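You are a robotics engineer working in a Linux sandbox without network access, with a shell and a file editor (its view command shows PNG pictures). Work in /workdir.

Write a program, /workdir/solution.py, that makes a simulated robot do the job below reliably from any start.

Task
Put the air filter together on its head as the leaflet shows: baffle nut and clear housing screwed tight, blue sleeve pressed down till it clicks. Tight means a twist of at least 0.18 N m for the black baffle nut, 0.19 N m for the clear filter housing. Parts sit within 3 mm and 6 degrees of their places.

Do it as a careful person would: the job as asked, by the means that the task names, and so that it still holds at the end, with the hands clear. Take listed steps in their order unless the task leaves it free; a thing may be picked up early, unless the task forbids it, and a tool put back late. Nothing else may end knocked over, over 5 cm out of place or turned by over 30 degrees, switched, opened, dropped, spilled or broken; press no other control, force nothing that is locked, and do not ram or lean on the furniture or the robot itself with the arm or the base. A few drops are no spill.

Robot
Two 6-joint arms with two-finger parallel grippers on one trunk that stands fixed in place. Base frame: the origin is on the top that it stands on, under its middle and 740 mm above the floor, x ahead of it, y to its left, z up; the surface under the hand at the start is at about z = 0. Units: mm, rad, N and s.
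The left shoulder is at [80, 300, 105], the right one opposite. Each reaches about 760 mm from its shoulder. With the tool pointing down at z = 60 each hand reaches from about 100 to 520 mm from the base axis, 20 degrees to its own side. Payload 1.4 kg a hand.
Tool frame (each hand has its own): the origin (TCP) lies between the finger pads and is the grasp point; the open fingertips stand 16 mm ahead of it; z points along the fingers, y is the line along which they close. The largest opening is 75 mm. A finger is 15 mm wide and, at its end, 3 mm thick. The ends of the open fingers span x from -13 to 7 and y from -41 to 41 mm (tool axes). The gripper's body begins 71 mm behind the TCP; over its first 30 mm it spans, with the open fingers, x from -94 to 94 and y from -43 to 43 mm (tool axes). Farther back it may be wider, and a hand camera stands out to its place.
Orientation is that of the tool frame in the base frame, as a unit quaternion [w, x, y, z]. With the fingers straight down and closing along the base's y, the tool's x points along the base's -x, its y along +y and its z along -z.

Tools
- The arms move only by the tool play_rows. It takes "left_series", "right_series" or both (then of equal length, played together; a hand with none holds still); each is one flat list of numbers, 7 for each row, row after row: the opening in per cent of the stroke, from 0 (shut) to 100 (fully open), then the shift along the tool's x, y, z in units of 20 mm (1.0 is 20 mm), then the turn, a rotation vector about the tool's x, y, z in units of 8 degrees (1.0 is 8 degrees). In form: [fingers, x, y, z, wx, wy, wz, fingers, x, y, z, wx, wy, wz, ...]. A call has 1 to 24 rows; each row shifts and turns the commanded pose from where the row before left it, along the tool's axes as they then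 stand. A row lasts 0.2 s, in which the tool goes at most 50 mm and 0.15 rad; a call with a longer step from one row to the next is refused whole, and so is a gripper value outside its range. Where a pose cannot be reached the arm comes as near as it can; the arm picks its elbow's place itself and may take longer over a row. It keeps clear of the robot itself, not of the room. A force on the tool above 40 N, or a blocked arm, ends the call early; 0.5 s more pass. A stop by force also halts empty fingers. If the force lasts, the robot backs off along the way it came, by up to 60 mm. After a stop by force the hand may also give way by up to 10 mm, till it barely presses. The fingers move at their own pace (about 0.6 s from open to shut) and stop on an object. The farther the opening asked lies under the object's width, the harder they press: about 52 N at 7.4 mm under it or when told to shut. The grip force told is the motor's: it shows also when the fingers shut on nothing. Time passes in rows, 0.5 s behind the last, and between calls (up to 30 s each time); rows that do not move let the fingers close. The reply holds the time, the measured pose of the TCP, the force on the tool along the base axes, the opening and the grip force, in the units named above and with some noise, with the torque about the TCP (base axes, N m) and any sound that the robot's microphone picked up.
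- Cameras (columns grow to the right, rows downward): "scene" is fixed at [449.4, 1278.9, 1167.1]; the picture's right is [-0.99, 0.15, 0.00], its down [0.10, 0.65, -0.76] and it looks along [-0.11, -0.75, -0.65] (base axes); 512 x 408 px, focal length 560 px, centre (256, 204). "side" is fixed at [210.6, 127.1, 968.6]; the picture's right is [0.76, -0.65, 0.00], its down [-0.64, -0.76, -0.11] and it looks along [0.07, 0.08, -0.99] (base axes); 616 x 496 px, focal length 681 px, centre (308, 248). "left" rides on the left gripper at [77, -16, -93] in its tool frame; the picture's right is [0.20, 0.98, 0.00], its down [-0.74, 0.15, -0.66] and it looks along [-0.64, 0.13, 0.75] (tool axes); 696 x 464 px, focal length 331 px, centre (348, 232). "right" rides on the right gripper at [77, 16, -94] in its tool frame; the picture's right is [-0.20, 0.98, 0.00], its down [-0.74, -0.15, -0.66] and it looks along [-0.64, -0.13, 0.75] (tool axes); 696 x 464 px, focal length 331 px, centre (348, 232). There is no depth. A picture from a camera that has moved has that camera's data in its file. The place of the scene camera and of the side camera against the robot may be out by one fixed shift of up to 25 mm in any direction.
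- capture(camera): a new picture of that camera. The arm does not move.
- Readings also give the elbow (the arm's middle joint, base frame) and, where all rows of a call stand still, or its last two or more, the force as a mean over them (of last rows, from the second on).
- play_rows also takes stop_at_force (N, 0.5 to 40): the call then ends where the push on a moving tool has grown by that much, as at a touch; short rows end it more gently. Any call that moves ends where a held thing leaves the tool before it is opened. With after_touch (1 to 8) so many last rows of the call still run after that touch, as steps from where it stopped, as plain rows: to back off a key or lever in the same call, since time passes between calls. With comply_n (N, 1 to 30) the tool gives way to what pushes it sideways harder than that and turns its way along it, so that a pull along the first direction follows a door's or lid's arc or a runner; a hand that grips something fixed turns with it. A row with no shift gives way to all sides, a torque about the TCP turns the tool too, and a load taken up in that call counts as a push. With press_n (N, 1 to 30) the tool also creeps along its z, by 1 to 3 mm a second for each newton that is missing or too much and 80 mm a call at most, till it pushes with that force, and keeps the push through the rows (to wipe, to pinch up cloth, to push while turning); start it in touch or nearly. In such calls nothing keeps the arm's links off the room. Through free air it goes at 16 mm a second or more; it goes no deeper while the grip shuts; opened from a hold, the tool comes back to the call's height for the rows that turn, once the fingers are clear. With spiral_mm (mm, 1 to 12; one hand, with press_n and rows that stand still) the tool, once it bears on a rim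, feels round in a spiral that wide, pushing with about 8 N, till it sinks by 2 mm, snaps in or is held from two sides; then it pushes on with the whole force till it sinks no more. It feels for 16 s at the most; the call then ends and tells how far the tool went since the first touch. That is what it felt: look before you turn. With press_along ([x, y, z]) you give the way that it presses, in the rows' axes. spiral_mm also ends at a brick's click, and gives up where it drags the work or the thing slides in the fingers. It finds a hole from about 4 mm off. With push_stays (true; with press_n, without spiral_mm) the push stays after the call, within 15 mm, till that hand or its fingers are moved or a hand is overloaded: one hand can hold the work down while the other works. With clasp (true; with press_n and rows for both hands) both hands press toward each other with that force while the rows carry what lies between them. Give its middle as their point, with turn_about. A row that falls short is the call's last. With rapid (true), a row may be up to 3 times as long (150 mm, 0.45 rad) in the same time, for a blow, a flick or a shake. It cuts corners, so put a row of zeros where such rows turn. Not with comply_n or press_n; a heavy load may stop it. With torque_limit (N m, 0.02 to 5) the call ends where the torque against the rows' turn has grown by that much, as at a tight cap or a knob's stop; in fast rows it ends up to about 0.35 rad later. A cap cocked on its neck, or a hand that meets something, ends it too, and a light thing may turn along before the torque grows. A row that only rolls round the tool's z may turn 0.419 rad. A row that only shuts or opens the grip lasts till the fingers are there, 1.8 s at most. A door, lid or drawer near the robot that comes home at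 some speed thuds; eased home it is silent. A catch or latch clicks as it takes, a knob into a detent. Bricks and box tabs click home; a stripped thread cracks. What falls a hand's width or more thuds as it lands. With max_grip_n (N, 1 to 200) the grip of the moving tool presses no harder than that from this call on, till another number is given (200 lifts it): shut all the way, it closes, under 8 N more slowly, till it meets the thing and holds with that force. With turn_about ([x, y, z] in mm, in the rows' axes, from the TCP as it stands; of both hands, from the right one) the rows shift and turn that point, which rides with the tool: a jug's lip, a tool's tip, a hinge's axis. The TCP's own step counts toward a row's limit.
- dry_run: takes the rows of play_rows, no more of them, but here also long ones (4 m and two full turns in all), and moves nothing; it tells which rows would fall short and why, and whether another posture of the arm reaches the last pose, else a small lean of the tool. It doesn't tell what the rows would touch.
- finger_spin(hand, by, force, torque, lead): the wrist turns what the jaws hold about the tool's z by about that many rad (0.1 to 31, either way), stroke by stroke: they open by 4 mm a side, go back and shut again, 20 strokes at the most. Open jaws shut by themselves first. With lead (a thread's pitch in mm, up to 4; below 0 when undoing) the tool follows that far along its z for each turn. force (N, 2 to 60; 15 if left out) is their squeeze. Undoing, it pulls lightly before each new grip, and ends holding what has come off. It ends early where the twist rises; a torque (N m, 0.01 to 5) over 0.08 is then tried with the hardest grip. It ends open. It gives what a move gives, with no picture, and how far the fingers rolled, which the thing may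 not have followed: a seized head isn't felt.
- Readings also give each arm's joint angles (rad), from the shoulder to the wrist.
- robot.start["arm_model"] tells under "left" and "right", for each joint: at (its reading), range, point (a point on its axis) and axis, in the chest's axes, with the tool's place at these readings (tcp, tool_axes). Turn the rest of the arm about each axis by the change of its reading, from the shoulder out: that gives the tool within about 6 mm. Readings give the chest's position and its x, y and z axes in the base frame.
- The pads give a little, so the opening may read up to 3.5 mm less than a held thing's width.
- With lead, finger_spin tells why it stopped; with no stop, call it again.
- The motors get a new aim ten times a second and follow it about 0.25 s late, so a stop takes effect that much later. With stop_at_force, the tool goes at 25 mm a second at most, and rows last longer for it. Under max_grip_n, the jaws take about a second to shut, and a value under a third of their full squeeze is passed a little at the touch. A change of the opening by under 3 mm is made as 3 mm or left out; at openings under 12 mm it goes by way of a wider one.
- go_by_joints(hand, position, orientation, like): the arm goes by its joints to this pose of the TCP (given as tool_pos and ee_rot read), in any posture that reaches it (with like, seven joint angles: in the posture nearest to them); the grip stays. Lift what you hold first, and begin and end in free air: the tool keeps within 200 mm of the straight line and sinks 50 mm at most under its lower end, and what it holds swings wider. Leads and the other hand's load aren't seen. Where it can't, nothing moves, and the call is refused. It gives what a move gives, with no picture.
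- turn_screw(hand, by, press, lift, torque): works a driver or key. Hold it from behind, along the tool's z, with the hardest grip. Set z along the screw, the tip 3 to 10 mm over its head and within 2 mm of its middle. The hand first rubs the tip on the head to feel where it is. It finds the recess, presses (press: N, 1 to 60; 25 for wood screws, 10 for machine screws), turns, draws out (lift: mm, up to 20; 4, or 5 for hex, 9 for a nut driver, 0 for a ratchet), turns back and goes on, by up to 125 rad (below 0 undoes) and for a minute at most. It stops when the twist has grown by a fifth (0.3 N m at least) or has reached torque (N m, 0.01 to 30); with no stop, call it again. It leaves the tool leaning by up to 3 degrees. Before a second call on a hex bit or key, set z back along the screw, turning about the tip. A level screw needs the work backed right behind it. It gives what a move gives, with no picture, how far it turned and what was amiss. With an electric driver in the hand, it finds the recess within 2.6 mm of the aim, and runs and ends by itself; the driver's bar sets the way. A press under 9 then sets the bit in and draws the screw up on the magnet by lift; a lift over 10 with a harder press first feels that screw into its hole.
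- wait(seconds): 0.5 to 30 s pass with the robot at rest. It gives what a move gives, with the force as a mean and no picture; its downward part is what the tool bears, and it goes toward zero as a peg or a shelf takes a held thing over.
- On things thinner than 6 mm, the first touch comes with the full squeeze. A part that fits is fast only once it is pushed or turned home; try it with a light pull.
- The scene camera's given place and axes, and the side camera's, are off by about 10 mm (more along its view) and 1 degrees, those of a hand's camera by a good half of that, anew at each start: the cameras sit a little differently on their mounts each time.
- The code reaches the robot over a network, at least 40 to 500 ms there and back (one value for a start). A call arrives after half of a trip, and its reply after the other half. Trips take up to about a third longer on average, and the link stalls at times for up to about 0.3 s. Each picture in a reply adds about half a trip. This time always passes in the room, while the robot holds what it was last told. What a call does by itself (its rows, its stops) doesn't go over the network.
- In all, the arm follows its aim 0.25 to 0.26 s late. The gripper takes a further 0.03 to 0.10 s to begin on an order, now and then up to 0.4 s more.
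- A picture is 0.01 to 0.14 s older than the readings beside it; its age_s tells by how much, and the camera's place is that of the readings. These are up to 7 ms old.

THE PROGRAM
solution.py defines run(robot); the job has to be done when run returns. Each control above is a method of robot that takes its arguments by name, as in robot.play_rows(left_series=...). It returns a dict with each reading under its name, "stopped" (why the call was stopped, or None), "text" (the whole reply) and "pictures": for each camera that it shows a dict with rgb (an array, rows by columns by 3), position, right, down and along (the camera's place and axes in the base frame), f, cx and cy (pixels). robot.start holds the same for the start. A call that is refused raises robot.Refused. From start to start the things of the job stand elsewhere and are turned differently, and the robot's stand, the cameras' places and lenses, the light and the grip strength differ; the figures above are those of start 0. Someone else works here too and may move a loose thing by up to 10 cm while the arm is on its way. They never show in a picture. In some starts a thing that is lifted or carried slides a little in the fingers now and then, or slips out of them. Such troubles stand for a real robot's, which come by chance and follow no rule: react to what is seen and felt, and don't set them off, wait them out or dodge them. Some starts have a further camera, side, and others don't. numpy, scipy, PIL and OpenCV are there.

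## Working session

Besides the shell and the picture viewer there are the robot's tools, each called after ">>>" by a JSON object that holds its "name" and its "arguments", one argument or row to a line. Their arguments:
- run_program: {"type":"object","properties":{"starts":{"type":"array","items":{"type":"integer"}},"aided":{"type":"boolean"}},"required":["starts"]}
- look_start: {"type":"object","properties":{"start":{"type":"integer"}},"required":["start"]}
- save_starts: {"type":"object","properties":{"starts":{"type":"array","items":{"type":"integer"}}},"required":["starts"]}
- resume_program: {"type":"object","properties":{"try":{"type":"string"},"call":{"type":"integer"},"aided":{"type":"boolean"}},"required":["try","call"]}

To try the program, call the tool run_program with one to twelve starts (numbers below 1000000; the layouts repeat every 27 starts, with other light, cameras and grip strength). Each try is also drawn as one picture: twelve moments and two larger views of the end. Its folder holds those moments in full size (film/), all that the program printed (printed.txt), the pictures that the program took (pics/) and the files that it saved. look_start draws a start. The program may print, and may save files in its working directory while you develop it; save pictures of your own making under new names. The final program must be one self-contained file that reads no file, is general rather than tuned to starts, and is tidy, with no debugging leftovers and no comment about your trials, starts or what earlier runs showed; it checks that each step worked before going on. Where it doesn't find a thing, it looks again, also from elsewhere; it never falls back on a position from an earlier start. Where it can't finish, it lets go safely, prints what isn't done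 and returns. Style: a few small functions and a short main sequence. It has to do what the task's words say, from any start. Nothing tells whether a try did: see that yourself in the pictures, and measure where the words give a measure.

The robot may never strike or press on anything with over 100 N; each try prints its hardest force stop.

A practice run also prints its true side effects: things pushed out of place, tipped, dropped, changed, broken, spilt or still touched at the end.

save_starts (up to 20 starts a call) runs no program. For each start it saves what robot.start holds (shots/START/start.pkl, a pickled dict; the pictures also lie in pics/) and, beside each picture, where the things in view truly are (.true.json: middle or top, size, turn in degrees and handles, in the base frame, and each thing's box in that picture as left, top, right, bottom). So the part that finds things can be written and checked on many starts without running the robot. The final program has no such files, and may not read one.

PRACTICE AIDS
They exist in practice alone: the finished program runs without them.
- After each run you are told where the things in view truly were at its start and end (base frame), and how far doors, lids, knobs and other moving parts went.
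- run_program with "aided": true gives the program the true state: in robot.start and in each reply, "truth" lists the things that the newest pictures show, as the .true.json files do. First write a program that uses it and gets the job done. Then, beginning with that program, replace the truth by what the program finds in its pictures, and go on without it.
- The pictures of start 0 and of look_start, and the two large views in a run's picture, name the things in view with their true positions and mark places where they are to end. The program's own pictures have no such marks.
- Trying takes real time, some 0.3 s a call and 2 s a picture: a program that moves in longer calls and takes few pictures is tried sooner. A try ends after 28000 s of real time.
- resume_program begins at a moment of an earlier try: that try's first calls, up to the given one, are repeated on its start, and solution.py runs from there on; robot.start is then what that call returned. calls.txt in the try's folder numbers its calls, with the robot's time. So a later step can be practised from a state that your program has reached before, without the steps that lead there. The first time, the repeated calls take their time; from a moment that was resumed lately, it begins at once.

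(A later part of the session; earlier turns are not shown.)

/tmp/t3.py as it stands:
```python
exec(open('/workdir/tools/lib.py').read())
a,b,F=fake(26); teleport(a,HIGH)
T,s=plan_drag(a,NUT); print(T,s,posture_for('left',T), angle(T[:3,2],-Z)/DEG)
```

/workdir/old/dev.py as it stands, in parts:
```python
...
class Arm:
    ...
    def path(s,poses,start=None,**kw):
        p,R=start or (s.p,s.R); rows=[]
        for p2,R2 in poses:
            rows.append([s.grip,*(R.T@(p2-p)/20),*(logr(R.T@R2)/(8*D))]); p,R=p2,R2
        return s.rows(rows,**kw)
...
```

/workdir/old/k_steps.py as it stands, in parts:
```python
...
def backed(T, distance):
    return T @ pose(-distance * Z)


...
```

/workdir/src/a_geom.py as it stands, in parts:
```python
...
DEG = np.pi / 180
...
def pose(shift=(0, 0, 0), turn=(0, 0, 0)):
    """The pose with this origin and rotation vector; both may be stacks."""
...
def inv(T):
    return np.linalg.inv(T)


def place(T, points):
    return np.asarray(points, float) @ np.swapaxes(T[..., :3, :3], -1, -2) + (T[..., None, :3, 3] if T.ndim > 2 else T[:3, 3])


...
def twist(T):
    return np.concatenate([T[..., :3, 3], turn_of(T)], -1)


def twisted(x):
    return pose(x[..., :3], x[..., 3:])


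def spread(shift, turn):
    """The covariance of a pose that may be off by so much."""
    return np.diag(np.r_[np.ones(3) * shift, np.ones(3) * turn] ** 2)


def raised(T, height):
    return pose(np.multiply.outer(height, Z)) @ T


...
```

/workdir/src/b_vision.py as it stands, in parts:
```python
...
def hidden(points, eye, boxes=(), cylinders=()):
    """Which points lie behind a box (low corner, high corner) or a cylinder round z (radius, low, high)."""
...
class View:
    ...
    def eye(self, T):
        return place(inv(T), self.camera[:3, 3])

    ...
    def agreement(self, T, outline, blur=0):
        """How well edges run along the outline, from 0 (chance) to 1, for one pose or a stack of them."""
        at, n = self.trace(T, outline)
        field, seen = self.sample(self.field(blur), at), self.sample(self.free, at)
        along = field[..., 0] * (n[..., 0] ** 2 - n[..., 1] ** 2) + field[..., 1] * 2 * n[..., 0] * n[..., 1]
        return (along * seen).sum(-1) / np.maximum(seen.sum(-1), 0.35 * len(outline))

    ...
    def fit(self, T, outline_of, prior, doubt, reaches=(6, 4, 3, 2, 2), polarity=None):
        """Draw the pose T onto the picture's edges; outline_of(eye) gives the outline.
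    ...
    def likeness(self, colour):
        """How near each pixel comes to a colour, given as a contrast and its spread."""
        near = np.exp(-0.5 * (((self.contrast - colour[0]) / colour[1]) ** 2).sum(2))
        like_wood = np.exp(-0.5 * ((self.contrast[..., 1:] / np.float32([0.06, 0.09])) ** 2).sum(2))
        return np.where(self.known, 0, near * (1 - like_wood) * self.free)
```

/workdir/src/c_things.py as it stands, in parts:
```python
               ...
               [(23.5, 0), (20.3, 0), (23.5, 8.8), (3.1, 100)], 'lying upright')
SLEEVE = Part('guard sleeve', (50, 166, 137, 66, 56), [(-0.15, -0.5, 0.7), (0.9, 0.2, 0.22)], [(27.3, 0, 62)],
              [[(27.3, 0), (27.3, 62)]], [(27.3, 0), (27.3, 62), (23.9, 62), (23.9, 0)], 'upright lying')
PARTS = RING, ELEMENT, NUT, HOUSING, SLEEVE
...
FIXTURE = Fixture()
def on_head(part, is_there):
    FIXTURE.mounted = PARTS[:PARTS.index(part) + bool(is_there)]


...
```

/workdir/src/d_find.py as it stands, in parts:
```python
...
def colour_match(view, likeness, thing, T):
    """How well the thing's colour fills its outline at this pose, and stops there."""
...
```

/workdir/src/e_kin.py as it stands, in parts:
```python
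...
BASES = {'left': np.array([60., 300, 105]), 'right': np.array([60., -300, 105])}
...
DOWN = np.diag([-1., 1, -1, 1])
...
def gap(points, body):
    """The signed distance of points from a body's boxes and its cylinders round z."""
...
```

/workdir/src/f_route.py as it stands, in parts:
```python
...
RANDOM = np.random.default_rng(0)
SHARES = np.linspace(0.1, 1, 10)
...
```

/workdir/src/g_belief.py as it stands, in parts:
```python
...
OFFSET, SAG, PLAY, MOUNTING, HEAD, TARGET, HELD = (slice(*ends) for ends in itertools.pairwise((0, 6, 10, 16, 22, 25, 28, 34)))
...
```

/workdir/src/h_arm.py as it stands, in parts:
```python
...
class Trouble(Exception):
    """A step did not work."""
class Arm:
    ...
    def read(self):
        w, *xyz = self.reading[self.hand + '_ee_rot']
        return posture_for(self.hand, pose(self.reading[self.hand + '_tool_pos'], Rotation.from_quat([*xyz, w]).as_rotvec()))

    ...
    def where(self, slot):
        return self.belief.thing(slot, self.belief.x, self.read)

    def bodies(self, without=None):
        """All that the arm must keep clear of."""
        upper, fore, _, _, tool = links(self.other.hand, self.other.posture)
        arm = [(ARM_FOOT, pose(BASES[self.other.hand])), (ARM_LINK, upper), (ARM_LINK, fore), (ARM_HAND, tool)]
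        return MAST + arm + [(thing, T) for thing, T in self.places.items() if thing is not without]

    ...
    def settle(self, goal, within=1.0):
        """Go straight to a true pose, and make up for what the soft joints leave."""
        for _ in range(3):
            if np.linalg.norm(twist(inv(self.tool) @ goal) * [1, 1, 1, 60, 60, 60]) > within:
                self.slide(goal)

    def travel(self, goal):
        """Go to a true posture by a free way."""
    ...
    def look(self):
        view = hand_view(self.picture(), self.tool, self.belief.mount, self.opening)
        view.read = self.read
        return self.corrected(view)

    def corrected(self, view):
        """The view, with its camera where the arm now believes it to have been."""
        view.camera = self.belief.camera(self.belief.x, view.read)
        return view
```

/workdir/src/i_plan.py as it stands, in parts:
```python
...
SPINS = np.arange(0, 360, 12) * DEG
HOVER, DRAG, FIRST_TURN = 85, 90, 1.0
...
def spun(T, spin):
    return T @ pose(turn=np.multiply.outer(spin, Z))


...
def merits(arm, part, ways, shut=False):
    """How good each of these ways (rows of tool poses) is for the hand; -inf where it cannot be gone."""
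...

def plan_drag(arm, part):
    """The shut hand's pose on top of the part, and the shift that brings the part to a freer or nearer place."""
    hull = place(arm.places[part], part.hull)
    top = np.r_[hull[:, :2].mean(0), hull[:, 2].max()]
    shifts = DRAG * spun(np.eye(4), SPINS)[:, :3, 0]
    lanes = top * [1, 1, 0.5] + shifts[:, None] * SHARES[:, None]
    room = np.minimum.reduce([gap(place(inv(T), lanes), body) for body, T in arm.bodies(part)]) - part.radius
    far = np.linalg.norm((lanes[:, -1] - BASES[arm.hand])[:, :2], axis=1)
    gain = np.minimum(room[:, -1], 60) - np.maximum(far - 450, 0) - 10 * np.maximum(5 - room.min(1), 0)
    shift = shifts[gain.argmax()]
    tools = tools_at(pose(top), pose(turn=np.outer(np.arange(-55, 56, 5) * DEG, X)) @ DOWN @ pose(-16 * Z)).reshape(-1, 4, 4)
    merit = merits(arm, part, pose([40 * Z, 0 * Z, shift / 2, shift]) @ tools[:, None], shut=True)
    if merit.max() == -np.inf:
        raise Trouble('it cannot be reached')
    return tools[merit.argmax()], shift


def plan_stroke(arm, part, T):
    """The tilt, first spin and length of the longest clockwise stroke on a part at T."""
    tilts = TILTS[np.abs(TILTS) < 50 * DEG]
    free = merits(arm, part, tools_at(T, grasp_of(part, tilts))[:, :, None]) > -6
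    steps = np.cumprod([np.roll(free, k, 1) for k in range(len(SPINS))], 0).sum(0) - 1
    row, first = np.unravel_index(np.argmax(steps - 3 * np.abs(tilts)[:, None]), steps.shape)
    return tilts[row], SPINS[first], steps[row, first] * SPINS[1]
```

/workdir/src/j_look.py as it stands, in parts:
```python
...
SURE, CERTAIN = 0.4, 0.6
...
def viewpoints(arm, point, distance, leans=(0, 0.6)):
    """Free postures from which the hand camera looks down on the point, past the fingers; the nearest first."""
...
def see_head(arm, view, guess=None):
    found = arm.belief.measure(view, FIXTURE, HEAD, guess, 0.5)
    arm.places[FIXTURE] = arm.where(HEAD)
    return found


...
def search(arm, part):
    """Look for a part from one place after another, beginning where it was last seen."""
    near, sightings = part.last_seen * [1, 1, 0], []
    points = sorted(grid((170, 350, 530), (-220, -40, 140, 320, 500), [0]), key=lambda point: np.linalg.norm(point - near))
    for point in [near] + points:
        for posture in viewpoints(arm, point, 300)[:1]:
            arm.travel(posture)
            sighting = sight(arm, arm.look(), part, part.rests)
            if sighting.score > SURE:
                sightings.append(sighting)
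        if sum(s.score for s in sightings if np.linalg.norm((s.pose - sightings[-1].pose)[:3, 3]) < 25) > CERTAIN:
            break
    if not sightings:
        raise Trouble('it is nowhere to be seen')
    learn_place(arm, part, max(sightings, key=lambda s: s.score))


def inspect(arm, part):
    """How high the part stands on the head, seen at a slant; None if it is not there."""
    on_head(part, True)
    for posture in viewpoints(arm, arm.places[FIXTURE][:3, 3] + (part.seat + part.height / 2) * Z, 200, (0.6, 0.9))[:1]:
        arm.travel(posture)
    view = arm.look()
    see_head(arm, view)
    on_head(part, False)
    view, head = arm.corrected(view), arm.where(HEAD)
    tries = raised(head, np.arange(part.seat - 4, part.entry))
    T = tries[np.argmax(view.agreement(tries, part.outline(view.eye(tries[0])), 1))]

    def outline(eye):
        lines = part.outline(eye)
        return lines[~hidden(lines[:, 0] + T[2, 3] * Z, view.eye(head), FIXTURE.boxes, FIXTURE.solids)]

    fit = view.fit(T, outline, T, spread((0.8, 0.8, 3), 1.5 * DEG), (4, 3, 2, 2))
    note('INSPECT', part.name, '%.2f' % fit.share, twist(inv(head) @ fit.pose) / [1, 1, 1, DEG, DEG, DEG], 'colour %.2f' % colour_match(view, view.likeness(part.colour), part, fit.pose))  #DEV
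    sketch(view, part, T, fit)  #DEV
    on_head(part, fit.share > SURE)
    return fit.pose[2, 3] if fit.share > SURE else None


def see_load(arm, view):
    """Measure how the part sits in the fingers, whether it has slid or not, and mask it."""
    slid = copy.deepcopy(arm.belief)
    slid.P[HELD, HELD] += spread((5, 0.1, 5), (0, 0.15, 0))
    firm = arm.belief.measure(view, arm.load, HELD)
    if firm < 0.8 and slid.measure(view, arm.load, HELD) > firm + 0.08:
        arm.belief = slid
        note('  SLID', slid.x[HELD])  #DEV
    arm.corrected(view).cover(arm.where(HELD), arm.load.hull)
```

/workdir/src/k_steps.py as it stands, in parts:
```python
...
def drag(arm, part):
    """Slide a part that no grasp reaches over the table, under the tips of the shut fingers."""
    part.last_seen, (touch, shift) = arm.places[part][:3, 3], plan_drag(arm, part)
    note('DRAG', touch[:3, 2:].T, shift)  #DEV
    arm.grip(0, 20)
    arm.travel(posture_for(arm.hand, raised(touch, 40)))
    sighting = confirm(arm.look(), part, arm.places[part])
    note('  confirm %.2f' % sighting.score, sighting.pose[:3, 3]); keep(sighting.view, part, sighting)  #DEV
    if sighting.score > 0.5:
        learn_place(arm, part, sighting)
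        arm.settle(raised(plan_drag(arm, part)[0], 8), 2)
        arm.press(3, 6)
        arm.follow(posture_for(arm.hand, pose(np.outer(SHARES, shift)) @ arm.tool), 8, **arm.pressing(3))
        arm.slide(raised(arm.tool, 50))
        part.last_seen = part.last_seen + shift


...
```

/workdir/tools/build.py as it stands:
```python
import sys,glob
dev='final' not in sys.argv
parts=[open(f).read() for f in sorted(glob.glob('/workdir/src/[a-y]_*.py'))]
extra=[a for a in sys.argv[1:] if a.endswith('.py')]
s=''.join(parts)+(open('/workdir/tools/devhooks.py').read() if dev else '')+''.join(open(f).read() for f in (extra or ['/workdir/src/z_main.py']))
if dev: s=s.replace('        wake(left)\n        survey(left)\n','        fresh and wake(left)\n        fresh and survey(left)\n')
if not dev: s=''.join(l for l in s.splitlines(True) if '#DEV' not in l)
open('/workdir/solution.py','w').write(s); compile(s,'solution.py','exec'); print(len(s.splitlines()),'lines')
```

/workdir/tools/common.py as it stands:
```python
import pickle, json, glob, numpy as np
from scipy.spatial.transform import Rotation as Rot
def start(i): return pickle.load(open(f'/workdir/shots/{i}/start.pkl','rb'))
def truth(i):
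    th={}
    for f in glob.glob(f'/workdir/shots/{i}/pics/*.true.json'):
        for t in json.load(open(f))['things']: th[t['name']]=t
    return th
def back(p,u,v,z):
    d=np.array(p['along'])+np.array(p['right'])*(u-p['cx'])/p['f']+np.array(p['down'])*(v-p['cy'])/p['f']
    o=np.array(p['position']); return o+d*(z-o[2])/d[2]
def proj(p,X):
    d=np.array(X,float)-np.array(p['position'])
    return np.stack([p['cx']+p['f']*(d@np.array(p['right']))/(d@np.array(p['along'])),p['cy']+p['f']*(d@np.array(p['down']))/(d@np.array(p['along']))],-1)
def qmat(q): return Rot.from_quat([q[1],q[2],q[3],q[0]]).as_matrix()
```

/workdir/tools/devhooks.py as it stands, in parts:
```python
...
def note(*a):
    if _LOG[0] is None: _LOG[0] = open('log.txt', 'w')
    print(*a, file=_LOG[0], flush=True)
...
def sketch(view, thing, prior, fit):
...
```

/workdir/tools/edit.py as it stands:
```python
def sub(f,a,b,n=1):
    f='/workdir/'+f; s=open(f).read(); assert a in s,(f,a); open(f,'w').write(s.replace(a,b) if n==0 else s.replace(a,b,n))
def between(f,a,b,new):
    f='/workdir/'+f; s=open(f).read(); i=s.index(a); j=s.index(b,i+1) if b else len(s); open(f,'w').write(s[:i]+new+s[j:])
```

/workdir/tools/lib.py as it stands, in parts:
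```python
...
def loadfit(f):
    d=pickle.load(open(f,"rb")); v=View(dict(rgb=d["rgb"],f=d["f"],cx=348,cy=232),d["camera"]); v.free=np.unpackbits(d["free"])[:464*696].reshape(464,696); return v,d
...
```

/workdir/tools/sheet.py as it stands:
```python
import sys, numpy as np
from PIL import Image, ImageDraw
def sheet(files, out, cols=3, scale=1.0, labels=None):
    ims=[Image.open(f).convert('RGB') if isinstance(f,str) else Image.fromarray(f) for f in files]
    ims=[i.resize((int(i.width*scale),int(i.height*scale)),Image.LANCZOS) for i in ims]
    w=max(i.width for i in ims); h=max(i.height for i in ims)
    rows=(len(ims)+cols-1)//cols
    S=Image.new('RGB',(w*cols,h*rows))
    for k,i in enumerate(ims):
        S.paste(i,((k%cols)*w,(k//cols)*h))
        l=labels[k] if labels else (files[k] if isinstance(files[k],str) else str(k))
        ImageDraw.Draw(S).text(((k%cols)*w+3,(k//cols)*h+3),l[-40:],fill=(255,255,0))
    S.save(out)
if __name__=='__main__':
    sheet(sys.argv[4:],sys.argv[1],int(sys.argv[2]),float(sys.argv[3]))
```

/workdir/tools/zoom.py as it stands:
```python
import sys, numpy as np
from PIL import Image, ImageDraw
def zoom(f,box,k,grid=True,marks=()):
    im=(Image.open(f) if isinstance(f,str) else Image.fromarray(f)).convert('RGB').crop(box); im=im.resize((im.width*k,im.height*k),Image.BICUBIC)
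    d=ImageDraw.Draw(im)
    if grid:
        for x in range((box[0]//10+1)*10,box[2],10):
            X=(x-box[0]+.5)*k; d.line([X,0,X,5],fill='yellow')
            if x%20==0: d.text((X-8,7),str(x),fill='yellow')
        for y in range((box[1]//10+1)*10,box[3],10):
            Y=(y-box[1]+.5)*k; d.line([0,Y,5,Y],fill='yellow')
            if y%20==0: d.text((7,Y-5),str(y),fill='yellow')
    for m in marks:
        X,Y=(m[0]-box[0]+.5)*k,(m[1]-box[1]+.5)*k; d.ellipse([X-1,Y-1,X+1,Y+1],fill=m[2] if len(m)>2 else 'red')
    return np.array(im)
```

View /workdir/view/s.png

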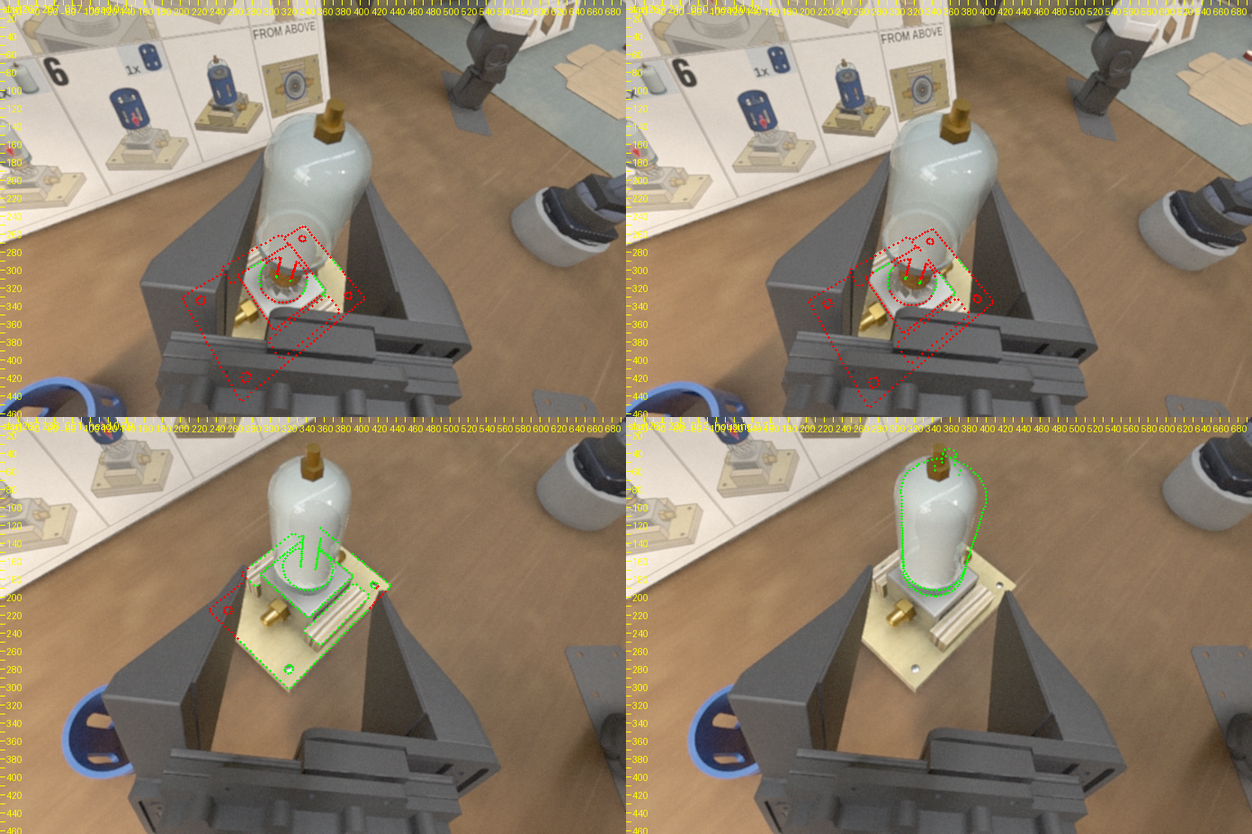

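```bash
cd /workdir; cat > /tmp/t4.py <<'EOF'
exec(open('/workdir/tools/lib.py').read())
import os,re,time
from multiprocessing import Pool
thing={p.name.split()[-1]:p for p in (*PARTS,FIXTURE)}
pairs=[]
for d in sorted(glob.glob('/workdir/runs/02[1235]_start*')):
    fs=sorted(f for f in glob.glob(d+'/fits/*.pkl') if 'sight' not in f)
    for a,b in zip(fs,fs[1:]):
        A,B=os.path.basename(a)[:-4].split('_'),os.path.basename(b)[:-4].split('_')
        if A[0]==B[0] and A[2]=='head' and B[2]!='head' and int(A[0])>27: pairs.append((a,b))
def on_stud(view, head, part, play):
    """The best fit of the part on the head's stud, off its axis by about play mm and degrees."""
    heights = np.arange(part.seat - 4, part.entry)
    tries = raised(head, heights)
    if play:
        tries = raised(head, RANDOM.choice(heights,6000)) @ twisted(RANDOM.normal(0, play*np.array([1,1,0.1,DEG,DEG,0]), (6000, 6)))
    merit=view.agreement(tries, part.outline(view.eye(raised(head,part.seat)))[::2 if play else 1], 2 if play else 1)
    fits=[]
    for T in tries[np.argsort(-merit)[:4 if play else 1]]:
        def outline(eye):
            lines = part.outline(eye)
            return lines[~hidden(lines[:, 0] + T[2, 3] * Z, view.eye(head), FIXTURE.boxes, FIXTURE.solids)]
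        fits.append(view.fit(T, outline, T, spread((0.8, 0.8, 3), 1.5 * DEG), (4, 3, 2, 2)))
    return max(fits,key=lambda f:f.share)
def one(p):
    a,b=p; v,d=loadfit(b); part=thing[b[:-4].split('_')[-1]]; on_head(part,False)
    head=d['prior'].copy(); head[2,3]=0
    t=time.time(); f0=on_stud(v,head,part,0); f1=on_stud(v,head,part,2.5)
    return b,part.name,f0.share,f1.share,twist(inv(head)@f0.pose)/[1,1,1,DEG,DEG,DEG],twist(inv(head)@f1.pose)/[1,1,1,DEG,DEG,DEG],colour_match(v,v.likeness(part.colour),part,f1.pose),time.time()-t
if __name__=='__main__':
    R=Pool(8).map(one,pairs); pickle.dump(R,open('/tmp/t4.pkl','wb'))
    for p in PARTS:
        rr=sorted([r for r in R if r[1]==p.name],key=lambda r:r[2]); print(p.name,len(rr))
        for r in [r for r in rr if r[2]<0.6][:40]: print('  ',r[0][14:],'%.2f %.2f'%r[2:4],'z %.0f'%r[4][2],r[5][:5].round(1),'col %.2f %.1fs'%r[6:])
EOF
nproc; time python3 /tmp/t4.py
```

```text
2
swirl ring 38
   022_start217/fits/038_015_ring.pkl 0.34 0.36 z 65 [ 0.  -0.3 65.  -1.9  3.4] col 0.08 1.1s
   023_start245/fits/036_015_ring.pkl 0.35 0.32 z 77 [-5.3 -3.8 64.4 -0.8 -2.6] col 0.06 0.4s
   023_start250/fits/058_023_ring.pkl 0.55 0.72 z 65 [ 1.4 -0.8 61.2  5.2 -1. ] col 0.12 0.6s
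filter element 38
   023_start250/fits/069_027_element.pkl 0.10 0.38 z 123 [-5.7 -2.6 72.7 -0.1 -1.4] col 0.04 1.6s
   022_start257/fits/066_031_element.pkl 0.30 0.37 z 118 [-6.2  3.8 79.9  0.2 -3.8] col 0.14 1.3s
baffle nut 92
   025_start269/fits/156_050_nut.pkl 0.19 0.34 z 104 [ -4.8  -2.  102.7   0.2   1. ] col 0.00 1.2s
   025_start269/fits/269_070_nut.pkl 0.19 0.36 z 104 [ -5.7   3.5 103.9   3.   -0.3] col 0.00 0.9s
   025_start269/fits/215_058_nut.pkl 0.20 0.39 z 104 [ -4.3   3.6 103.    0.7   1.3] col 0.00 1.6s
   025_start269/fits/335_086_nut.pkl 0.20 0.34 z 104 [ -5.7   4.1 104.8   1.8  -2.4] col 0.00 1.1s
   025_start296/fits/094_038_nut.pkl 0.20 0.36 z 104 [  5.7  -3.7 104.4  -4.1  -0.8] col 0.00 0.6s
   025_start269/fits/175_054_nut.pkl 0.20 0.37 z 104 [ -4.7   3.1 103.4   1.7   0.1] col 0.01 1.4s
   025_start269/fits/392_098_nut.pkl 0.20 0.35 z 103 [ -4.4  -2.8 103.2  -1.2   0.4] col 0.00 1.5s
   025_start269/fits/305_078_nut.pkl 0.21 0.37 z 104 [ -7.6   2.7 105.5  -3.4  -0. ] col 0.01 1.2s
   025_start269/fits/234_062_nut.pkl 0.22 0.34 z 104 [ -5.   -2.6 103.6  -4.4  -0.1] col 0.00 0.9s
   025_start296/fits/107_042_nut.pkl 0.22 0.41 z 104 [  3.3   2.4 102.    2.4   4. ] col 0.00 0.4s
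   025_start269/fits/250_066_nut.pkl 0.22 0.37 z 104 [ -4.9   3.3 103.7  -1.1   3. ] col 0.01 1.1s
   025_start269/fits/320_082_nut.pkl 0.22 0.33 z 104 [ -5.7   3.8 104.4   0.6  -1.5] col 0.00 1.1s
   021_start217/fits/118_050_nut.pkl 0.23 0.36 z 105 [  6.2  -2.  103.8  -2.6  -1.7] col 0.00 0.8s
   025_start269/fits/377_094_nut.pkl 0.23 0.35 z 104 [ -6.    3.5 104.2   0.4  -1. ] col 0.00 1.4s
   025_start269/fits/360_090_nut.pkl 0.23 0.34 z 104 [ -5.8   3.  103.4  -0.1  -1.3] col 0.00 0.7s
   025_start296/fits/133_050_nut.pkl 0.24 0.37 z 104 [  6.9   3.5 105.9   1.3  -4.8] col 0.00 1.2s
   025_start269/fits/287_074_nut.pkl 0.24 0.33 z 104 [ -5.5  -1.8 102.6  -2.1   3.4] col 0.01 0.6s
   023_start266/fits/088_036_nut.pkl 0.24 0.30 z 108 [ -4.8   0.1 105.8   3.5   4.8] col 0.00 1.2s
   025_start269/fits/113_046_nut.pkl 0.26 0.36 z 104 [ -7.1   3.  106.    0.4   0.1] col 0.00 1.1s
   025_start296/fits/120_046_nut.pkl 0.26 0.37 z 104 [  4.4  -3.8 102.9  -2.8  -0.3] col 0.00 1.1s
   025_start269/fits/098_042_nut.pkl 0.26 0.39 z 104 [ -4.1   2.7 102.5   1.9  -1.1] col 0.01 0.6s
   025_start296/fits/146_054_nut.pkl 0.27 0.37 z 104 [  5.5   3.3 104.2  -1.6   4.6] col 0.00 1.2s
filter housing 80
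   022_start258/fits/175_053_housing.pkl 0.16 0.25 z 65 [-5.5 -4.7 53.8 -3.2 -3.3] col 0.39 1.7s
   021_start228/fits/204_060_housing.pkl 0.16 0.24 z 53 [-2.   3.3 55.5 -6.5 -0.7] col 0.15 1.6s
   021_start217/fits/258_081_housing.pkl 0.16 0.24 z 52 [-1.   6.5 50.9 -0.5 -2.2] col 0.48 1.0s
   023_start228/fits/232_066_housing.pkl 0.17 0.28 z 66 [-5.4  0.7 66.9  4.8 -4.5] col 0.34 1.0s
   021_start243/fits/179_054_housing.pkl 0.17 0.35 z 53 [ 0.9  2.6 55.5 -6.2 -0.2] col 0.14 1.4s
   021_start224/fits/208_063_housing.pkl 0.20 0.33 z 53 [-4.8  2.4 52.1  2.5  1.7] col 0.03 1.2s
   025_start267/fits/188_048_housing.pkl 0.21 0.26 z 54 [ 3.6 -0.  51.8 -1.4  5.1] col 0.22 1.1s
   022_start228/fits/219_065_housing.pkl 0.22 0.31 z 66 [ 2.9  4.4 73.8  0.6 -0.1] col 0.33 1.5s
   021_start224/fits/177_053_housing.pkl 0.24 0.30 z 53 [-5.8  2.8 55.6 -0.7 -4.8] col 0.01 1.0s
   025_start267/fits/236_062_housing.pkl 0.28 0.59 z 64 [ 0.9 -2.1 63.7  2.  -0.5] col 0.53 0.6s
   023_start260/fits/260_068_housing.pkl 0.48 0.52 z 55 [-0.7  0.5 53.6  0.5  3.5] col 0.21 1.4s
   023_start264/fits/222_061_housing.pkl 0.50 0.53 z 59 [-1.5 -1.7 56.5 -0.1 -1.3] col 0.54 1.1s
   023_start255/fits/295_075_housing.pkl 0.51 0.49 z 54 [ 0.5  0.5 52.  -0.5  1.6] col 0.39 1.4s
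   022_start257/fits/274_086_housing.pkl 0.51 0.51 z 55 [ 0.2  0.7 52.6  0.1  2. ] col 0.40 1.7s
   023_start228/fits/276_080_housing.pkl 0.53 0.68 z 61 [ 1.7 -2.6 66.6  0.4  0.2] col 0.68 1.6s
   025_start267/fits/304_067_housing.pkl 0.53 0.55 z 56 [ 1.   0.2 53.8  0.   2. ] col 0.41 1.3s
   022_start256/fits/270_076_housing.pkl 0.54 0.50 z 55 [-0.7  0.6 53.9  0.2  3.2] col 0.43 0.6s
   022_start258/fits/249_076_housing.pkl 0.54 0.55 z 55 [ 1.2  0.3 52.8 -0.6  1.3] col 0.42 1.6s
   022_start255/fits/277_081_housing.pkl 0.54 0.54 z 54 [ 0.1 -0.2 54.1 -0.1  0.6] col 0.42 1.2s
   022_start253/fits/246_087_housing.pkl 0.55 0.70 z 52 [-0.1 -0.2 59.8  0.7 -0.4] col 0.48 1.3s
   022_start251/fits/208_072_housing.pkl 0.55 0.56 z 60 [-1.9 -0.5 58.1  0.  -0.9] col 0.61 1.6s
   023_start266/fits/276_069_housing.pkl 0.58 0.64 z 54 [ 0.9  0.6 52.8  0.2 -0.7] col 0.46 1.2s
   023_start228/fits/318_083_housing.pkl 0.59 0.59 z 54 [ 0.6  0.2 52.5 -0.6  1.3] col 0.43 1.6s
   022_start256/fits/227_073_housing.pkl 0.59 0.59 z 61 [ 0.3 -0.4 60.   0.3  1.3] col 0.48 1.2s
   022_start245/fits/244_068_housing.pkl 0.60 0.55 z 56 [-0.4  3.3 52.3  2.6  3.2] col 0.43 1.3s
guard sleeve 72
   025_start296/fits/352_086_sleeve.pkl 0.21 0.31 z 52 [-5.4 -1.5 52.9 -1.7  1.3] col 0.04 0.4s
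   022_start258/fits/251_078_sleeve.pkl 0.22 0.31 z 67 [-6.8 -0.  61.   0.7 -4.1] col 0.05 1.7s
real	0m51.617s
user	1m33.856s
sys	0m6.932s
```

```bash
cd /workdir; cat > /tmp/e1.py <<'EOF'
import glob,re,sys,numpy as np
out={}
for d in sorted(sum((glob.glob(f'/workdir/runs/{p}_start*') for p in sys.argv[1:]),[])):
    try: L=open(d+'/log.txt').read().split('\n')
    except: continue
    tilt=None;head=None
    for i,l in enumerate(L):
        if l.startswith('PLAN'): tilt=re.search(r'tilt (-?\d+)',l).group(1)
        if 'measure filter head' in l: head=l.split('share')[1].split()[0]
        if l.startswith('CHECKPOINT over_'):
            t=[x for x in L[i+1:i+4] if 'TRUTH' in x]
            if t:
                a,b=[np.array(x.split(),float) for x in re.findall(r'\[([^\]]*)\]',t[0])[:2]]
                out.setdefault(l.split()[1],[]).append((round(float(np.hypot(*(a-b)[:2])),1),round(float((a-b)[2]),1),tilt,head,d.split('start')[1]))
for k,v in out.items(): print(k,len(v),'median',np.median([x[0] for x in v]),*sorted(v)[-9:])
EOF
python3 /tmp/e1.py 021 022 023 025; W=200 tools/lg runs/025_start296 "PLAN baffle nut -5" | grep -vE "^travel" | head -22;  W=200 tools/lg runs/025_start296 "PLAN guard sleeve -3.2" | grep -vE "^travel" | head -90
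```

```text
over_element 36 median 1.0 (1.6, 0.3, '15', '0.79', '262') (1.6, 0.4, '15', '0.80', '255') (1.7, -0.4, '15', '0.80', '250') (1.7, 0.8, '15', '0.78', '255') (1.7, 3.0, '7', '0.80', '267') (1.8, -1.1, '22', '0.84', '269') (2.0, 0.6, '7', '0.68', '248') (2.0, 0.7, '15', '0.75', '217') (2.8, 0.8, '7', '0.77', '268')
over_nut 36 median 0.8500000000000001 (1.4, 0.9, '7', '0.74', '245') (1.4, 1.0, '15', '0.87', '261') (1.5, 0.0, '15', '0.80', '262') (1.7, 0.4, '15', '0.75', '252') (1.7, 0.6, '15', '0.77', '217') (1.9, 0.5, '22', '0.83', '247') (2.2, 2.4, '22', '0.80', '267') (2.4, 0.8, '15', '0.76', '217') (2.9, 1.0, '22', '0.68', '217')
over_housing 37 median 1.8 (2.3, 0.5, '65', '0.00', '257') (2.4, -0.8, '15', '0.71', '224') (2.5, -0.1, '-65', '0.50', '258') (2.6, -0.9, '-77', '0.55', '259') (2.6, 2.0, '65', '0.00', '253') (2.7, 0.8, '77', '0.00', '250') (2.9, -0.1, '65', '0.00', '217') (3.1, -0.4, '55', '0.00', '243') (4.2, -0.2, '-77', '0.22', '267')
over_sleeve 36 median 1.35 (1.7, -0.7, '22', '0.53', '268') (1.7, 0.1, '30', '0.22', '247') (1.7, 0.2, '55', '0.00', '296') (1.9, -0.9, '22', '0.42', '261') (1.9, -0.4, '30', '0.13', '249') (1.9, -0.1, '22', '0.38', '266') (1.9, 0.3, '37', '0.00', '263') (2.1, 0.0, '30', '0.13', '228') (2.3, 0.3, '30', '0.13', '259')
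runs/025_start296
PLAN baffle nut -5.6 tilt 45 
#149 t=208 l p1 max_grip_n=60 [514.5 102.4 167.] F -4.7 0.9 -2.3 M -0.03 -0.05 -0.06 op 49.1 0.1 
#150 t=212 l p18 [620.4 91.4 76.8] F -8.0 3.0 -1.0 M 0.01 0.03 0.02 op 49.1 0.0 
 confirm 0.80 [684.04 65.95 -3.25]
 m nut share 0.79 [2.65 -0.8 -4.48 0.23 0.63 0.01] chi 3
 at baffle nut [689.22 64.22 6.]
#152 t=214 l p5 [664.2 74.9 35.2] F -10.4 4.4 0.2 M -0.01 -0.01 0.0 op 49.1 0.1 
#153 t=215 l p1 [663.9 75. 37.3] F -9.2 2.8 -0.8 M -0.05 -0.04 0.0 op 49.1 0.1 
 m nut share 0.64 [-2.38 -0.07 -3.34 0.16 0.39 -0.04] chi 2
#155 t=216 l p2 [675.2 71.1 20.7] F -8.9 3.4 -0.9 M 0.04 -0.06 0.01 op 49.1 0.0 
#156 t=216 l p1 [675. 70.3 21.] F -10.1 3.6 -0.3 M 0.0 -0.04 0.02 op 49.1 0.0 
#157 t=217 l p1 [674.9 69.3 21.8] F -8.9 4.2 0.6 M 0.0 -0.07 -0.03 op 49.1 0.1 
 m nut share 0.63 [-0.96 -0.54 -2.5 0.1 0.21 -0.06] chi 1
#159 t=218 l p1 [678.9 67.9 14.2] F -3.4 1.6 1.4 M -0.01 -0.08 0.08 op 49.1 0.2 
#160 t=219 l p1 [673.6 68. 7.] F 0.9 -0.1 -2.3 M -0.01 0.03 0.04 op 49.1 0.0 
#161 t=220 l p1 [683.9 65.2 23.9] F 0.5 0.8 -3.5 M -0.03 0.03 0.0 op 49.1 0.1 
#162 t=221 l p1 max_grip_n=45 [683.4 64.9 22.3] F -0.1 0.7 0.0 M 0.0 0.01 -0.01 op 30.2 49.6 
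#163 t=222 l p1 [682.7 66.1 31.1] F -0.2 -1.0 -3.5 M -0.1 -0.05 0.0 op 30.2 49.7 
#164 t=223 l p4 [625.9 89.7 80.7] F 3.0 -1.3 0.6 M 0.01 0.03 0.03 op 30.2 49.5 
 m nut share 0.70 [1.45 -0. 0.8 0.15 -0.06 -0.01] chi 2
 m nut share 0.67 [2.21 0.05 0.67 0.07 -0.3 -0.] chi 0
runs/025_start296
PLAN guard sleeve -3.2 tilt 55 
#357 t=652 l p1 max_grip_n=60 [289.9 148.1 176.7] F 3.1 -1.1 2.6 M 0.03 -0.03 -0.02 op 72.7 0.0 
#358 t=654 l p9 [341. 237.5 101.3] F 2.4 -1.6 2.4 M -0.03 0.07 0.02 op 72.7 0.0 
 confirm 0.91 [417.09 225.87 -1.99]
 m sleeve share 0.87 [0.45 -0.17 -2.07 0.27 0.37 0.02] chi 1
 at guard sleeve [419.06 224.73 31.]
#360 t=656 l p4 [389.1 232.6 67.5] F -2.8 0.0 -0.7 M 0.01 0.11 0.07 op 72.7 0.1 
#361 t=656 l p1 [389.8 231.1 69.3] F 0.9 -1.0 -0.6 M 0.0 -0.01 0.04 op 72.7 0.0 
 m sleeve share 0.97 [-1.64 -0.52 -1.33 0.2 0.39 -0.07] chi 2
#363 t=658 l p2 [404.9 227.1 58.7] F -3.9 1.3 0.8 M 0.02 0.06 -0.01 op 72.7 0.0 
 m sleeve share 0.92 [-1.07 -1.16 -1.25 0.07 0.24 -0.14] chi 2
#365 t=659 l p1 [410. 224.4 54.] F -2.5 1.8 0.5 M 0.0 0.1 -0.03 op 72.7 0.1 
#366 t=659 l p1 [412.2 224.2 54.1] F -3.0 0.7 0.4 M 0.03 0.04 -0.03 op 72.7 0.1 
#367 t=661 l p1 max_grip_n=45 [413.2 223.9 54.6] F -1.2 0.8 -1.2 M -0.03 -0.02 -0.05 op 53.6 49.9 
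#368 t=662 l p1 [411.9 224.7 63.] F -0.3 -0.1 -3.2 M 0.02 -0.08 -0.02 op 53.6 50.2 
#369 t=663 l p4 [344.8 239. 102.8] F 2.2 -1.2 0.3 M -0.02 -0.08 0.02 op 53.6 49.8 
 m sleeve share 0.96 [-0.44 -0.04 -0.09 0.25 0.22 -0.01] chi 0
#371 t=667 l p10 [407.3 9.9 225.6] rel [1. 0.5 170.9] F -1.5 1.3 1.2 M 0.03 0.09 -0.02 op 53.5 49.9 
 TRUTH middle [0. -2. 202.] tilt 0 believed [-0.8 -0.3 201.9] tilt 0.5 lower face [-1. -0.5 170.9]
 TRUTH middle [0. -2. 202.] tilt 0 believed [-0.8 -0.3 201.9] tilt 0.5 lower face [-1. -0.5 170.9]
 m sleeve share 0.97 [0.05 -0.01 -0.04 -0.06 -0.01 0.] chi 0
 m head share 0.00 [-0. 0. 0. -0. 0. -0.] chi 0
align miss [0.97 0.56 170.9]
#373 t=668 l p1 [408.7 10.4 219.3] rel [-0.7 -0.6 164.6] F 1.8 -1.7 2.2 M 0.03 0.08 0.01 op 53.5 49.6 
 TRUTH middle [1. -1. 195.] tilt 1 believed [0.7 0.4 195.6] tilt 0.3 lower face [0.7 0.6 164.6]
#374 t=668 l p1 [407.6 9.9 218.6] rel [0.4 -0.2 163.9] F 3.8 -2.4 1.2 M -0.01 0.04 -0.05 op 53.5 49.7 
 TRUTH middle [1. -1. 194.] tilt 1 believed [-0.4 -0. 194.9] tilt 0.5 lower face [-0.4 0.2 163.9]
#375 t=669 l p1 [407.9 10.4 219.6] rel [-0.1 -0.2 164.9] F 2.5 -2.4 1.9 M 0.05 0.01 0.04 op 53.5 49.7 
 TRUTH middle [0. -2. 195.] tilt 0 believed [-0. 0.3 195.9] tilt 0.2 lower face [0.1 0.2 164.9]
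 TRUTH middle [0. -2. 195.] tilt 0 believed [-0. 0.3 195.9] tilt 0.2 lower face [0.1 0.2 164.9]
 m sleeve share 0.97 [0.02 0. -0.01 -0.02 -0.04 0.] chi 0
 m head share 0.00 [0. 0. -0. 0. -0. 0.] chi 0
align miss [-0.09 -0.17 164.88]
CHECKPOINT over_sleeve call 376
#377 t=670 l p1 [407.5 10.3 216.] rel [0.5 -0.3 161.3] F 0.6 -1.1 2.4 M 0.07 0.07 0.01 op 53.5 50.0 
 TRUTH middle [0. -1. 192.] tilt 0 believed [-0.5 0.2 192.3] tilt 0.2 lower face [-0.5 0.3 161.3]
#378 t=671 l p1 [408. 10.1 210.8] rel [-0.1 -0.1 156.1] F 2.5 -2.6 2.5 M 0.03 0.05 0.04 op 53.5 49.6 
 TRUTH middle [0. -2. 186.] tilt 0 believed [0. 0. 187.1] tilt 0.1 lower face [0.1 0.1 156.1]
#379 t=672 l p1 [409. 10.5 207.1] rel [-0.9 -0.3 152.4] F -1.9 1.1 -1.0 M 0.03 -0.01 -0.01 op 53.5 49.7 
 TRUTH middle [0. -2. 183.] tilt 0 believed [0.9 0.3 183.4] tilt 0.1 lower face [0.9 0.3 152.4]
#380 t=673 l p1 [407.4 9.6 200.] rel [0.6 0.3 145.3] F 3.0 -1.8 2.7 M 0.04 0.05 -0.07 op 53.5 49.8 
 TRUTH middle [1. -1. 176.] tilt 1 believed [-0.6 -0.4 176.3] tilt 0.1 lower face [-0.6 -0.3 145.3]
#381 t=674 l p1 [408. 10.5 194.4] rel [-0. -0.6 139.7] F 2.9 -2.3 1.8 M 0.05 0.07 0.0 op 53.5 49.9 
 TRUTH middle [1. -1. 170.] tilt 1 believed [0. 0.5 170.7] tilt 0.1 lower face [0. 0.6 139.7]
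#382 t=674 l p1 [407.9 9.5 193.] rel [-0. 0.5 138.3] F 1.8 -0.9 1.2 M 0.07 0.03 0.01 op 53.5 49.6 
 TRUTH middle [1. -2. 169.] tilt 1 believed [-0. -0.5 169.3] tilt 0.1 lower face [0. -0.5 138.3]
#383 t=675 l p1 [408.2 10.2 191.7] rel [-0.2 -0.1 137.] F 0.2 0.4 1.0 M 0.06 -0.01 0.06 op 53.5 50.0 
 TRUTH middle [0. -2. 168.] tilt 0 believed [0.2 0.1 168.] tilt 0.1 lower face [0.2 0.1 137.]
#384 t=680 l p24 press_n=4 [410.3 9. 182.] rel [-3.1 2. 127.5] F -3.1 1.5 5.9 M 0.22 0.23 0.04 op 53.5 49.6 
 TRUTH middle [2. -2. 160.] tilt 3 believed [2.7 -1.5 158.5] tilt 1.3 lower face [3.1 -2. 127.5]
#385 t=686 l p24 press_n=4 [410.9 8.4 177.2] rel [-3.8 2.7 122.7] F -0.5 0.1 2.0 M -0.01 0.0 0.02 op 53.5 49.2 
 TRUTH middle [1. -2. 154.] tilt 6 believed [3.3 -2.1 153.7] tilt 1.4 lower face [3.8 -2.7 122.7]
#386 t=691 l p24 press_n=4 [411. 8.7 161.4] rel [-4.1 2.7 106.9] F -6.8 5.4 1.9 M -0.07 -0.07 -0.01 op 53.5 49.5 
 TRUTH middle [2. -2. 139.] tilt 6 believed [3.4 -2. 137.9] tilt 1.7 lower face [4.1 -2.7 106.9]
#387 t=696 l p22 press_n=4 [411. 8.7 160.5] rel [-4.2 2.6 106.] F -7.2 6.8 3.0 M -0.15 -0.16 -0.11 op 53.5 49.0 
 TRUTH middle [2. -2. 138.] tilt 6 believed [3.5 -1.9 137.] tilt 1.9 lower face [4.2 -2.6 106.]
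#388 t=706 l p2 press_n=5 spiral_mm=4 [409.4 10. 152.4] rel [-2.6 1.2 97.9] F -0.9 -0.2 0.7 M -0.1 -0.1 0.0 op 53.3 48.9 stopped in row 2 (left hand): it sank and bears again, or is held from two side
 TRUTH middle [1. -1. 129.] tilt 4 believed [1.9 -0.6 128.9] tilt 1.7 lower face [2.6 -1.2 97.9]
#389 t=711 l p18 press_n=4 [409.3 10.1 148.1] rel [-2.6 1.4 93.6] F -5.5 4.7 4.2 M -0.09 -0.11 -0.01 op 53.3 48.6 
 TRUTH middle [1. -1. 125.] tilt 4 believed [1.9 -0.7 124.6] tilt 2.1 lower face [2.6 -1.4 93.6]
#390 t=715 l p17 press_n=4 [408.9 10. 144.9] rel [-2.2 1.5 90.4] F -5.7 4.6 5.4 M -0.13 -0.13 -0.03 op 53.3 48.7 
 TRUTH middle [1. -1. 123.] tilt 4 believed [1.5 -0.7 121.4] tilt 2.1 lower face [2.2 -1.5 90.4]
#391 t=718 l p15 press_n=4 [409.2 10.3 143.9] rel [-2.6 1.3 89.4] F -7.2 6.5 2.8 M -0.21 -0.23 -0.03 op 53.3 48.6 
 TRUTH middle [1. -1. 121.] tilt 3 believed [1.8 -0.4 120.4] tilt 2.1 lower face [2.6 -1.3 89.4]
TROUBLE guard sleeve it did not go on
#392 t=721 l p10 [408.7 10.3 217.8] rel [-1.6 0.9 163.3] F -3.5 3.5 -3.8 M -0.03 -0.08 -0.01 op 53.3 48.5 
 TRUTH middle [0. -1. 194.] tilt 3 believed [1.1 -0.3 194.3] tilt 1.4 lower face [1.6 -0.9 163.3]
#393 t=722 l p1 [408.3 10.4 224.3] rel [-0.6 -0.4 169.6] F -2.9 3.7 -3.6 M 0.01 -0.14 -0.06 op 53.3 48.4 
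 TRUTH middle [-1. 0. 201.] tilt 4 believed [0.4 0.4 200.6] tilt 0.2 lower face [0.6 0.4 169.6]
 TRUTH middle [0. 0. 201.] tilt 4 believed [0.4 0.4 200.6] tilt 0.2 lower face [0.6 0.4 169.6]
 m sleeve share 0.30 [0.01 -0.31 0.09 0.01 0.02 0.] chi 1
 m sleeve share 0.94 [-4.23 0.01 0.34 -0.04 4.69 -0.01] chi 1
 SLID [-4.56 -0.04 0.25 0. 0.08 0.]
 m head share 0.00 [0. 0. 0. 0. 0. 0.] chi 0
align miss [2.87 -2.86 169.92]
#395 t=723 l p2 [407.8 10.7 218.2] rel [0.6 -0.8 164.1] F 3.7 -3.2 1.6 M 0.04 0.06 -0.03 op 53.3 48.6 
 TRUTH middle [0. -1. 194.] tilt 1 believed [-0.2 0.7 195.1] tilt 0.8 lower face [-0.6 0.8 164.1]
#396 t=724 l p1 [407.6 10.4 220.3] rel [0.1 -0.2 166.3] F 4.5 -2.6 1.6 M 0.04 0.08 -0.01 op 53.3 48.1 
 TRUTH middle [1. -1. 196.] tilt 0 believed [-0.2 0.2 197.3] tilt 0.1 lower face [-0.1 0.2 166.3]
 TRUTH middle [1. -1. 197.] tilt 0 believed [-0.2 0.2 197.3] tilt 0.1 lower face [-0.1 0.2 166.3]
 m sleeve share 0.92 [-0.02 0. -0.01 -0.05 0.03 0.] chi 0
 m head share 0.00 [0. -0. 0. -0. 0. -0.] chi 0
align miss [0.16 -0.2 166.24]
CHECKPOINT over_sleeve call 397
#398 t=725 l p1 [407.4 9.3 215.9] rel [0.3 1.1 161.8] F 1.7 -1.2 2.1 M 0.04 0.05 0.0 op 53.3 47.9 
 TRUTH middle [1. -2. 193.] tilt 1 believed [-0.4 -1. 192.8] tilt 0.2 lower face [-0.3 -1.1 161.8]
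#399 t=726 l p1 [407.7 10.7 211.3] rel [0.2 -0.6 157.1] F 0.9 -1.1 1.6 M 0.07 0.07 0.04 op 53.3 48.4 
 TRUTH middle [0. -1. 188.] tilt 0 believed [-0.1 0.6 188.1] tilt 0.2 lower face [-0.2 0.6 157.1]
#400 t=726 l p1 [406.9 10.1 206.] rel [0.9 0.1 151.9] F 0.9 -1.1 1.6 M 0.04 0.05 -0.03 op 53.3 48.7 
```

```bash
cd /workdir; python3 - <<'EOF'
exec(open('/workdir/tools/edit.py').read())
between('src/i_plan.py', "def plan_drag", "def plan_stroke", '''def plan_drag(arm, part):
    """A pose of the shut fingers behind the part, and the shift by which they rake it to a nearer or freer place."""
    hull = place(arm.places[part], part.hull) * [1, 1, 0]
    middle, ways = hull.mean(0) + 6 * Z, spun(np.eye(4), SPINS)
    lanes = place(pose(middle) @ ways, DRAG * np.outer(SHARES, Y))
    room = np.minimum.reduce([gap(place(inv(T), lanes), body) for body, T in arm.bodies(part)]) - part.radius
    far = np.linalg.norm((lanes[:, -1] - BASES[arm.hand])[:, :2], axis=1)
    gain = np.minimum(room[:, -1], 60) - np.maximum(far - 450, 0)
    hooks = spun(pose(turn=np.outer(np.arange(-55, 11, 5) * DEG, X)) @ DOWN, np.array([[0], [np.pi]])).reshape(-1, 4, 4)
    for k in [k for k in np.argsort(-gain) if room[k].min() > 5]:
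        shift = DRAG * ways[k, :3, 1]
        behind = middle + shift / DRAG * (((hull - middle) @ shift).min() / DRAG - 10)
        tools = backed(pose(behind) @ ways[k] @ hooks, 16)
        merit = merits(arm, part, pose([40 * Z, 0 * Z, shift / 2, shift]) @ tools[:, None], shut=True)
        if merit.max() > -np.inf:
            return tools[merit.argmax()], shift
    raise Trouble('it cannot be reached')


''')
sub('src/k_steps.py', '''"""Slide a part that no grasp reaches over the table, under the tips of the shut fingers."""''', '''"""Rake a part that no grasp reaches over the table with the shut fingers."""''')
sub('src/k_steps.py', "arm.settle(raised(plan_drag(arm, part)[0], 8), 2)\n", "touch, shift = plan_drag(arm, part)\n        arm.settle(raised(touch, 10), 2)\n")
between('src/j_look.py', "def inspect", "def see_load", '''def fit_on_head(view, head, part, tries):
    """The best fit of the part, partly hidden by the fixture, from the likeliest of these poses on the head."""
    def outline(eye):
        lines = part.outline(eye)
        return lines[~hidden(lines[:, 0] + T[2, 3] * Z, view.eye(head), FIXTURE.boxes, FIXTURE.solids)]

    on_head(part, False)
    T = tries[np.argmax(view.agreement(tries, part.outline(view.eye(raised(head, part.seat))), 1))]
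    fit = view.fit(T, outline, T, spread((0.8, 0.8, 3), 1.5 * DEG), (4, 3, 2, 2))
    on_head(part, True)
    note('INSPECT', part.name, '%.2f' % fit.share, twist(inv(head) @ fit.pose) / [1, 1, 1, DEG, DEG, DEG])  #DEV
    sketch(view, part, T, fit)  #DEV
    return fit


def inspect(arm, part):
    """How high the part stands on the head, square or askew, seen at a slant; None if it is not seen there."""
    on_head(part, True)
    for posture in viewpoints(arm, arm.places[FIXTURE][:3, 3] + (part.seat + part.height / 2) * Z, 200, (0.6, 0.9))[:1]:
        arm.travel(posture)
    view = arm.look()
    see_head(arm, view)
    head = arm.where(HEAD)
    square = raised(head, np.arange(part.seat - 4, part.entry))
    askew = RANDOM.choice(square, 5000) @ twisted(RANDOM.normal(0, [2.5, 2.5, 0.3, 0.05, 0.05, 0], (5000, 6)))
    for tries, least in ((square, SURE), (askew, SURE + 0.08)):
        fit = fit_on_head(arm.corrected(view), head, part, tries)
        if fit.share > least:
            return fit.pose[2, 3]


''')
sub('src/j_look.py', '''        raise Trouble('it is nowhere to be seen')
''', '''        raise Trouble('it is nowhere to be seen')
    on_head(part, False)
''')
sub('src/c_things.py', "(50, 166, 137, 66, 56)", "(50, 166, 80, 66, 56)")
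EOF
python3 tools/build.py; python3 /tmp/t3.py; grep CHECKPOINT runs/025_start269/log.txt
```

```text
1517 lines
[[ -0.31  -0.61   0.73 704.74]
 [ -0.95   0.2   -0.24  62.86]
 [  0.    -0.77  -0.64  16.28]
 [  0.     0.     0.     1.  ]] [-85.6   27.81   0.  ] [0.28 1.11 0.92 0.25 1.55 1.55] 50.0
CHECKPOINT survey call 25
CHECKPOINT over_ring call 44
CHECKPOINT done_ring call 53
CHECKPOINT over_element call 78
CHECKPOINT done_element call 87
```

```bash
cd /workdir; echo /workdir/runs/025_start269/ck_done_element.pkl > resume.txt; head -3 runs/025_start269/calls.txt; sed -n 85,90p runs/025_start269/calls.txt | cut -c1-150
```

```text
1 1.6 s play_rows
2 2.5 s play_rows
3 2.7 s capture
85 112.0 s play_rows
86 113.1 s play_rows
87 113.3 s capture
88 116.0 s play_rows
89 118.8 s play_rows
90 121.7 s play_rows
```

>>> {"name": "resume_program", "arguments": {
  "try": "025_start269",
  "call": 87,
  "aided": true
}}

```text
start 269: the program ran to its end; ended at 678 s after 282 calls; force stops 0; side effects: none; picture: runs/026_start269/film.png
truly, at the start (base frame, mm): white swirl ring middle [285.0, 36.0, 5.0], turned -139.0 degrees; bronze filter element middle [252.0, -23.0, 16.0], turned 132.0 degrees; black baffle nut middle [692.0, 67.0, 6.0], turned -105.0 degrees; clear filter housing middle [201.0, 83.0, 23.0], turned -5.0 degrees; blue guard sleeve middle [403.0, 167.0, 31.0], turned -64.0 degrees; filter leaflet middle [453.0, -215.0, 133.0], turned 163.0 degrees
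truly, at the end (base frame, mm): white swirl ring middle [415.0, 8.0, 71.0], turned -140.0 degrees; bronze filter element middle [415.0, 8.0, 92.0], turned 151.0 degrees; black baffle nut middle [415.0, 8.0, 114.0], turned 84.0 degrees; clear filter housing middle [415.0, 8.0, 106.0], turned 47.0 degrees; blue guard sleeve middle [415.0, 8.0, 87.0], turned -75.0 degrees; filter leaflet middle [453.0, -215.0, 133.0], turned 163.0 degrees
```

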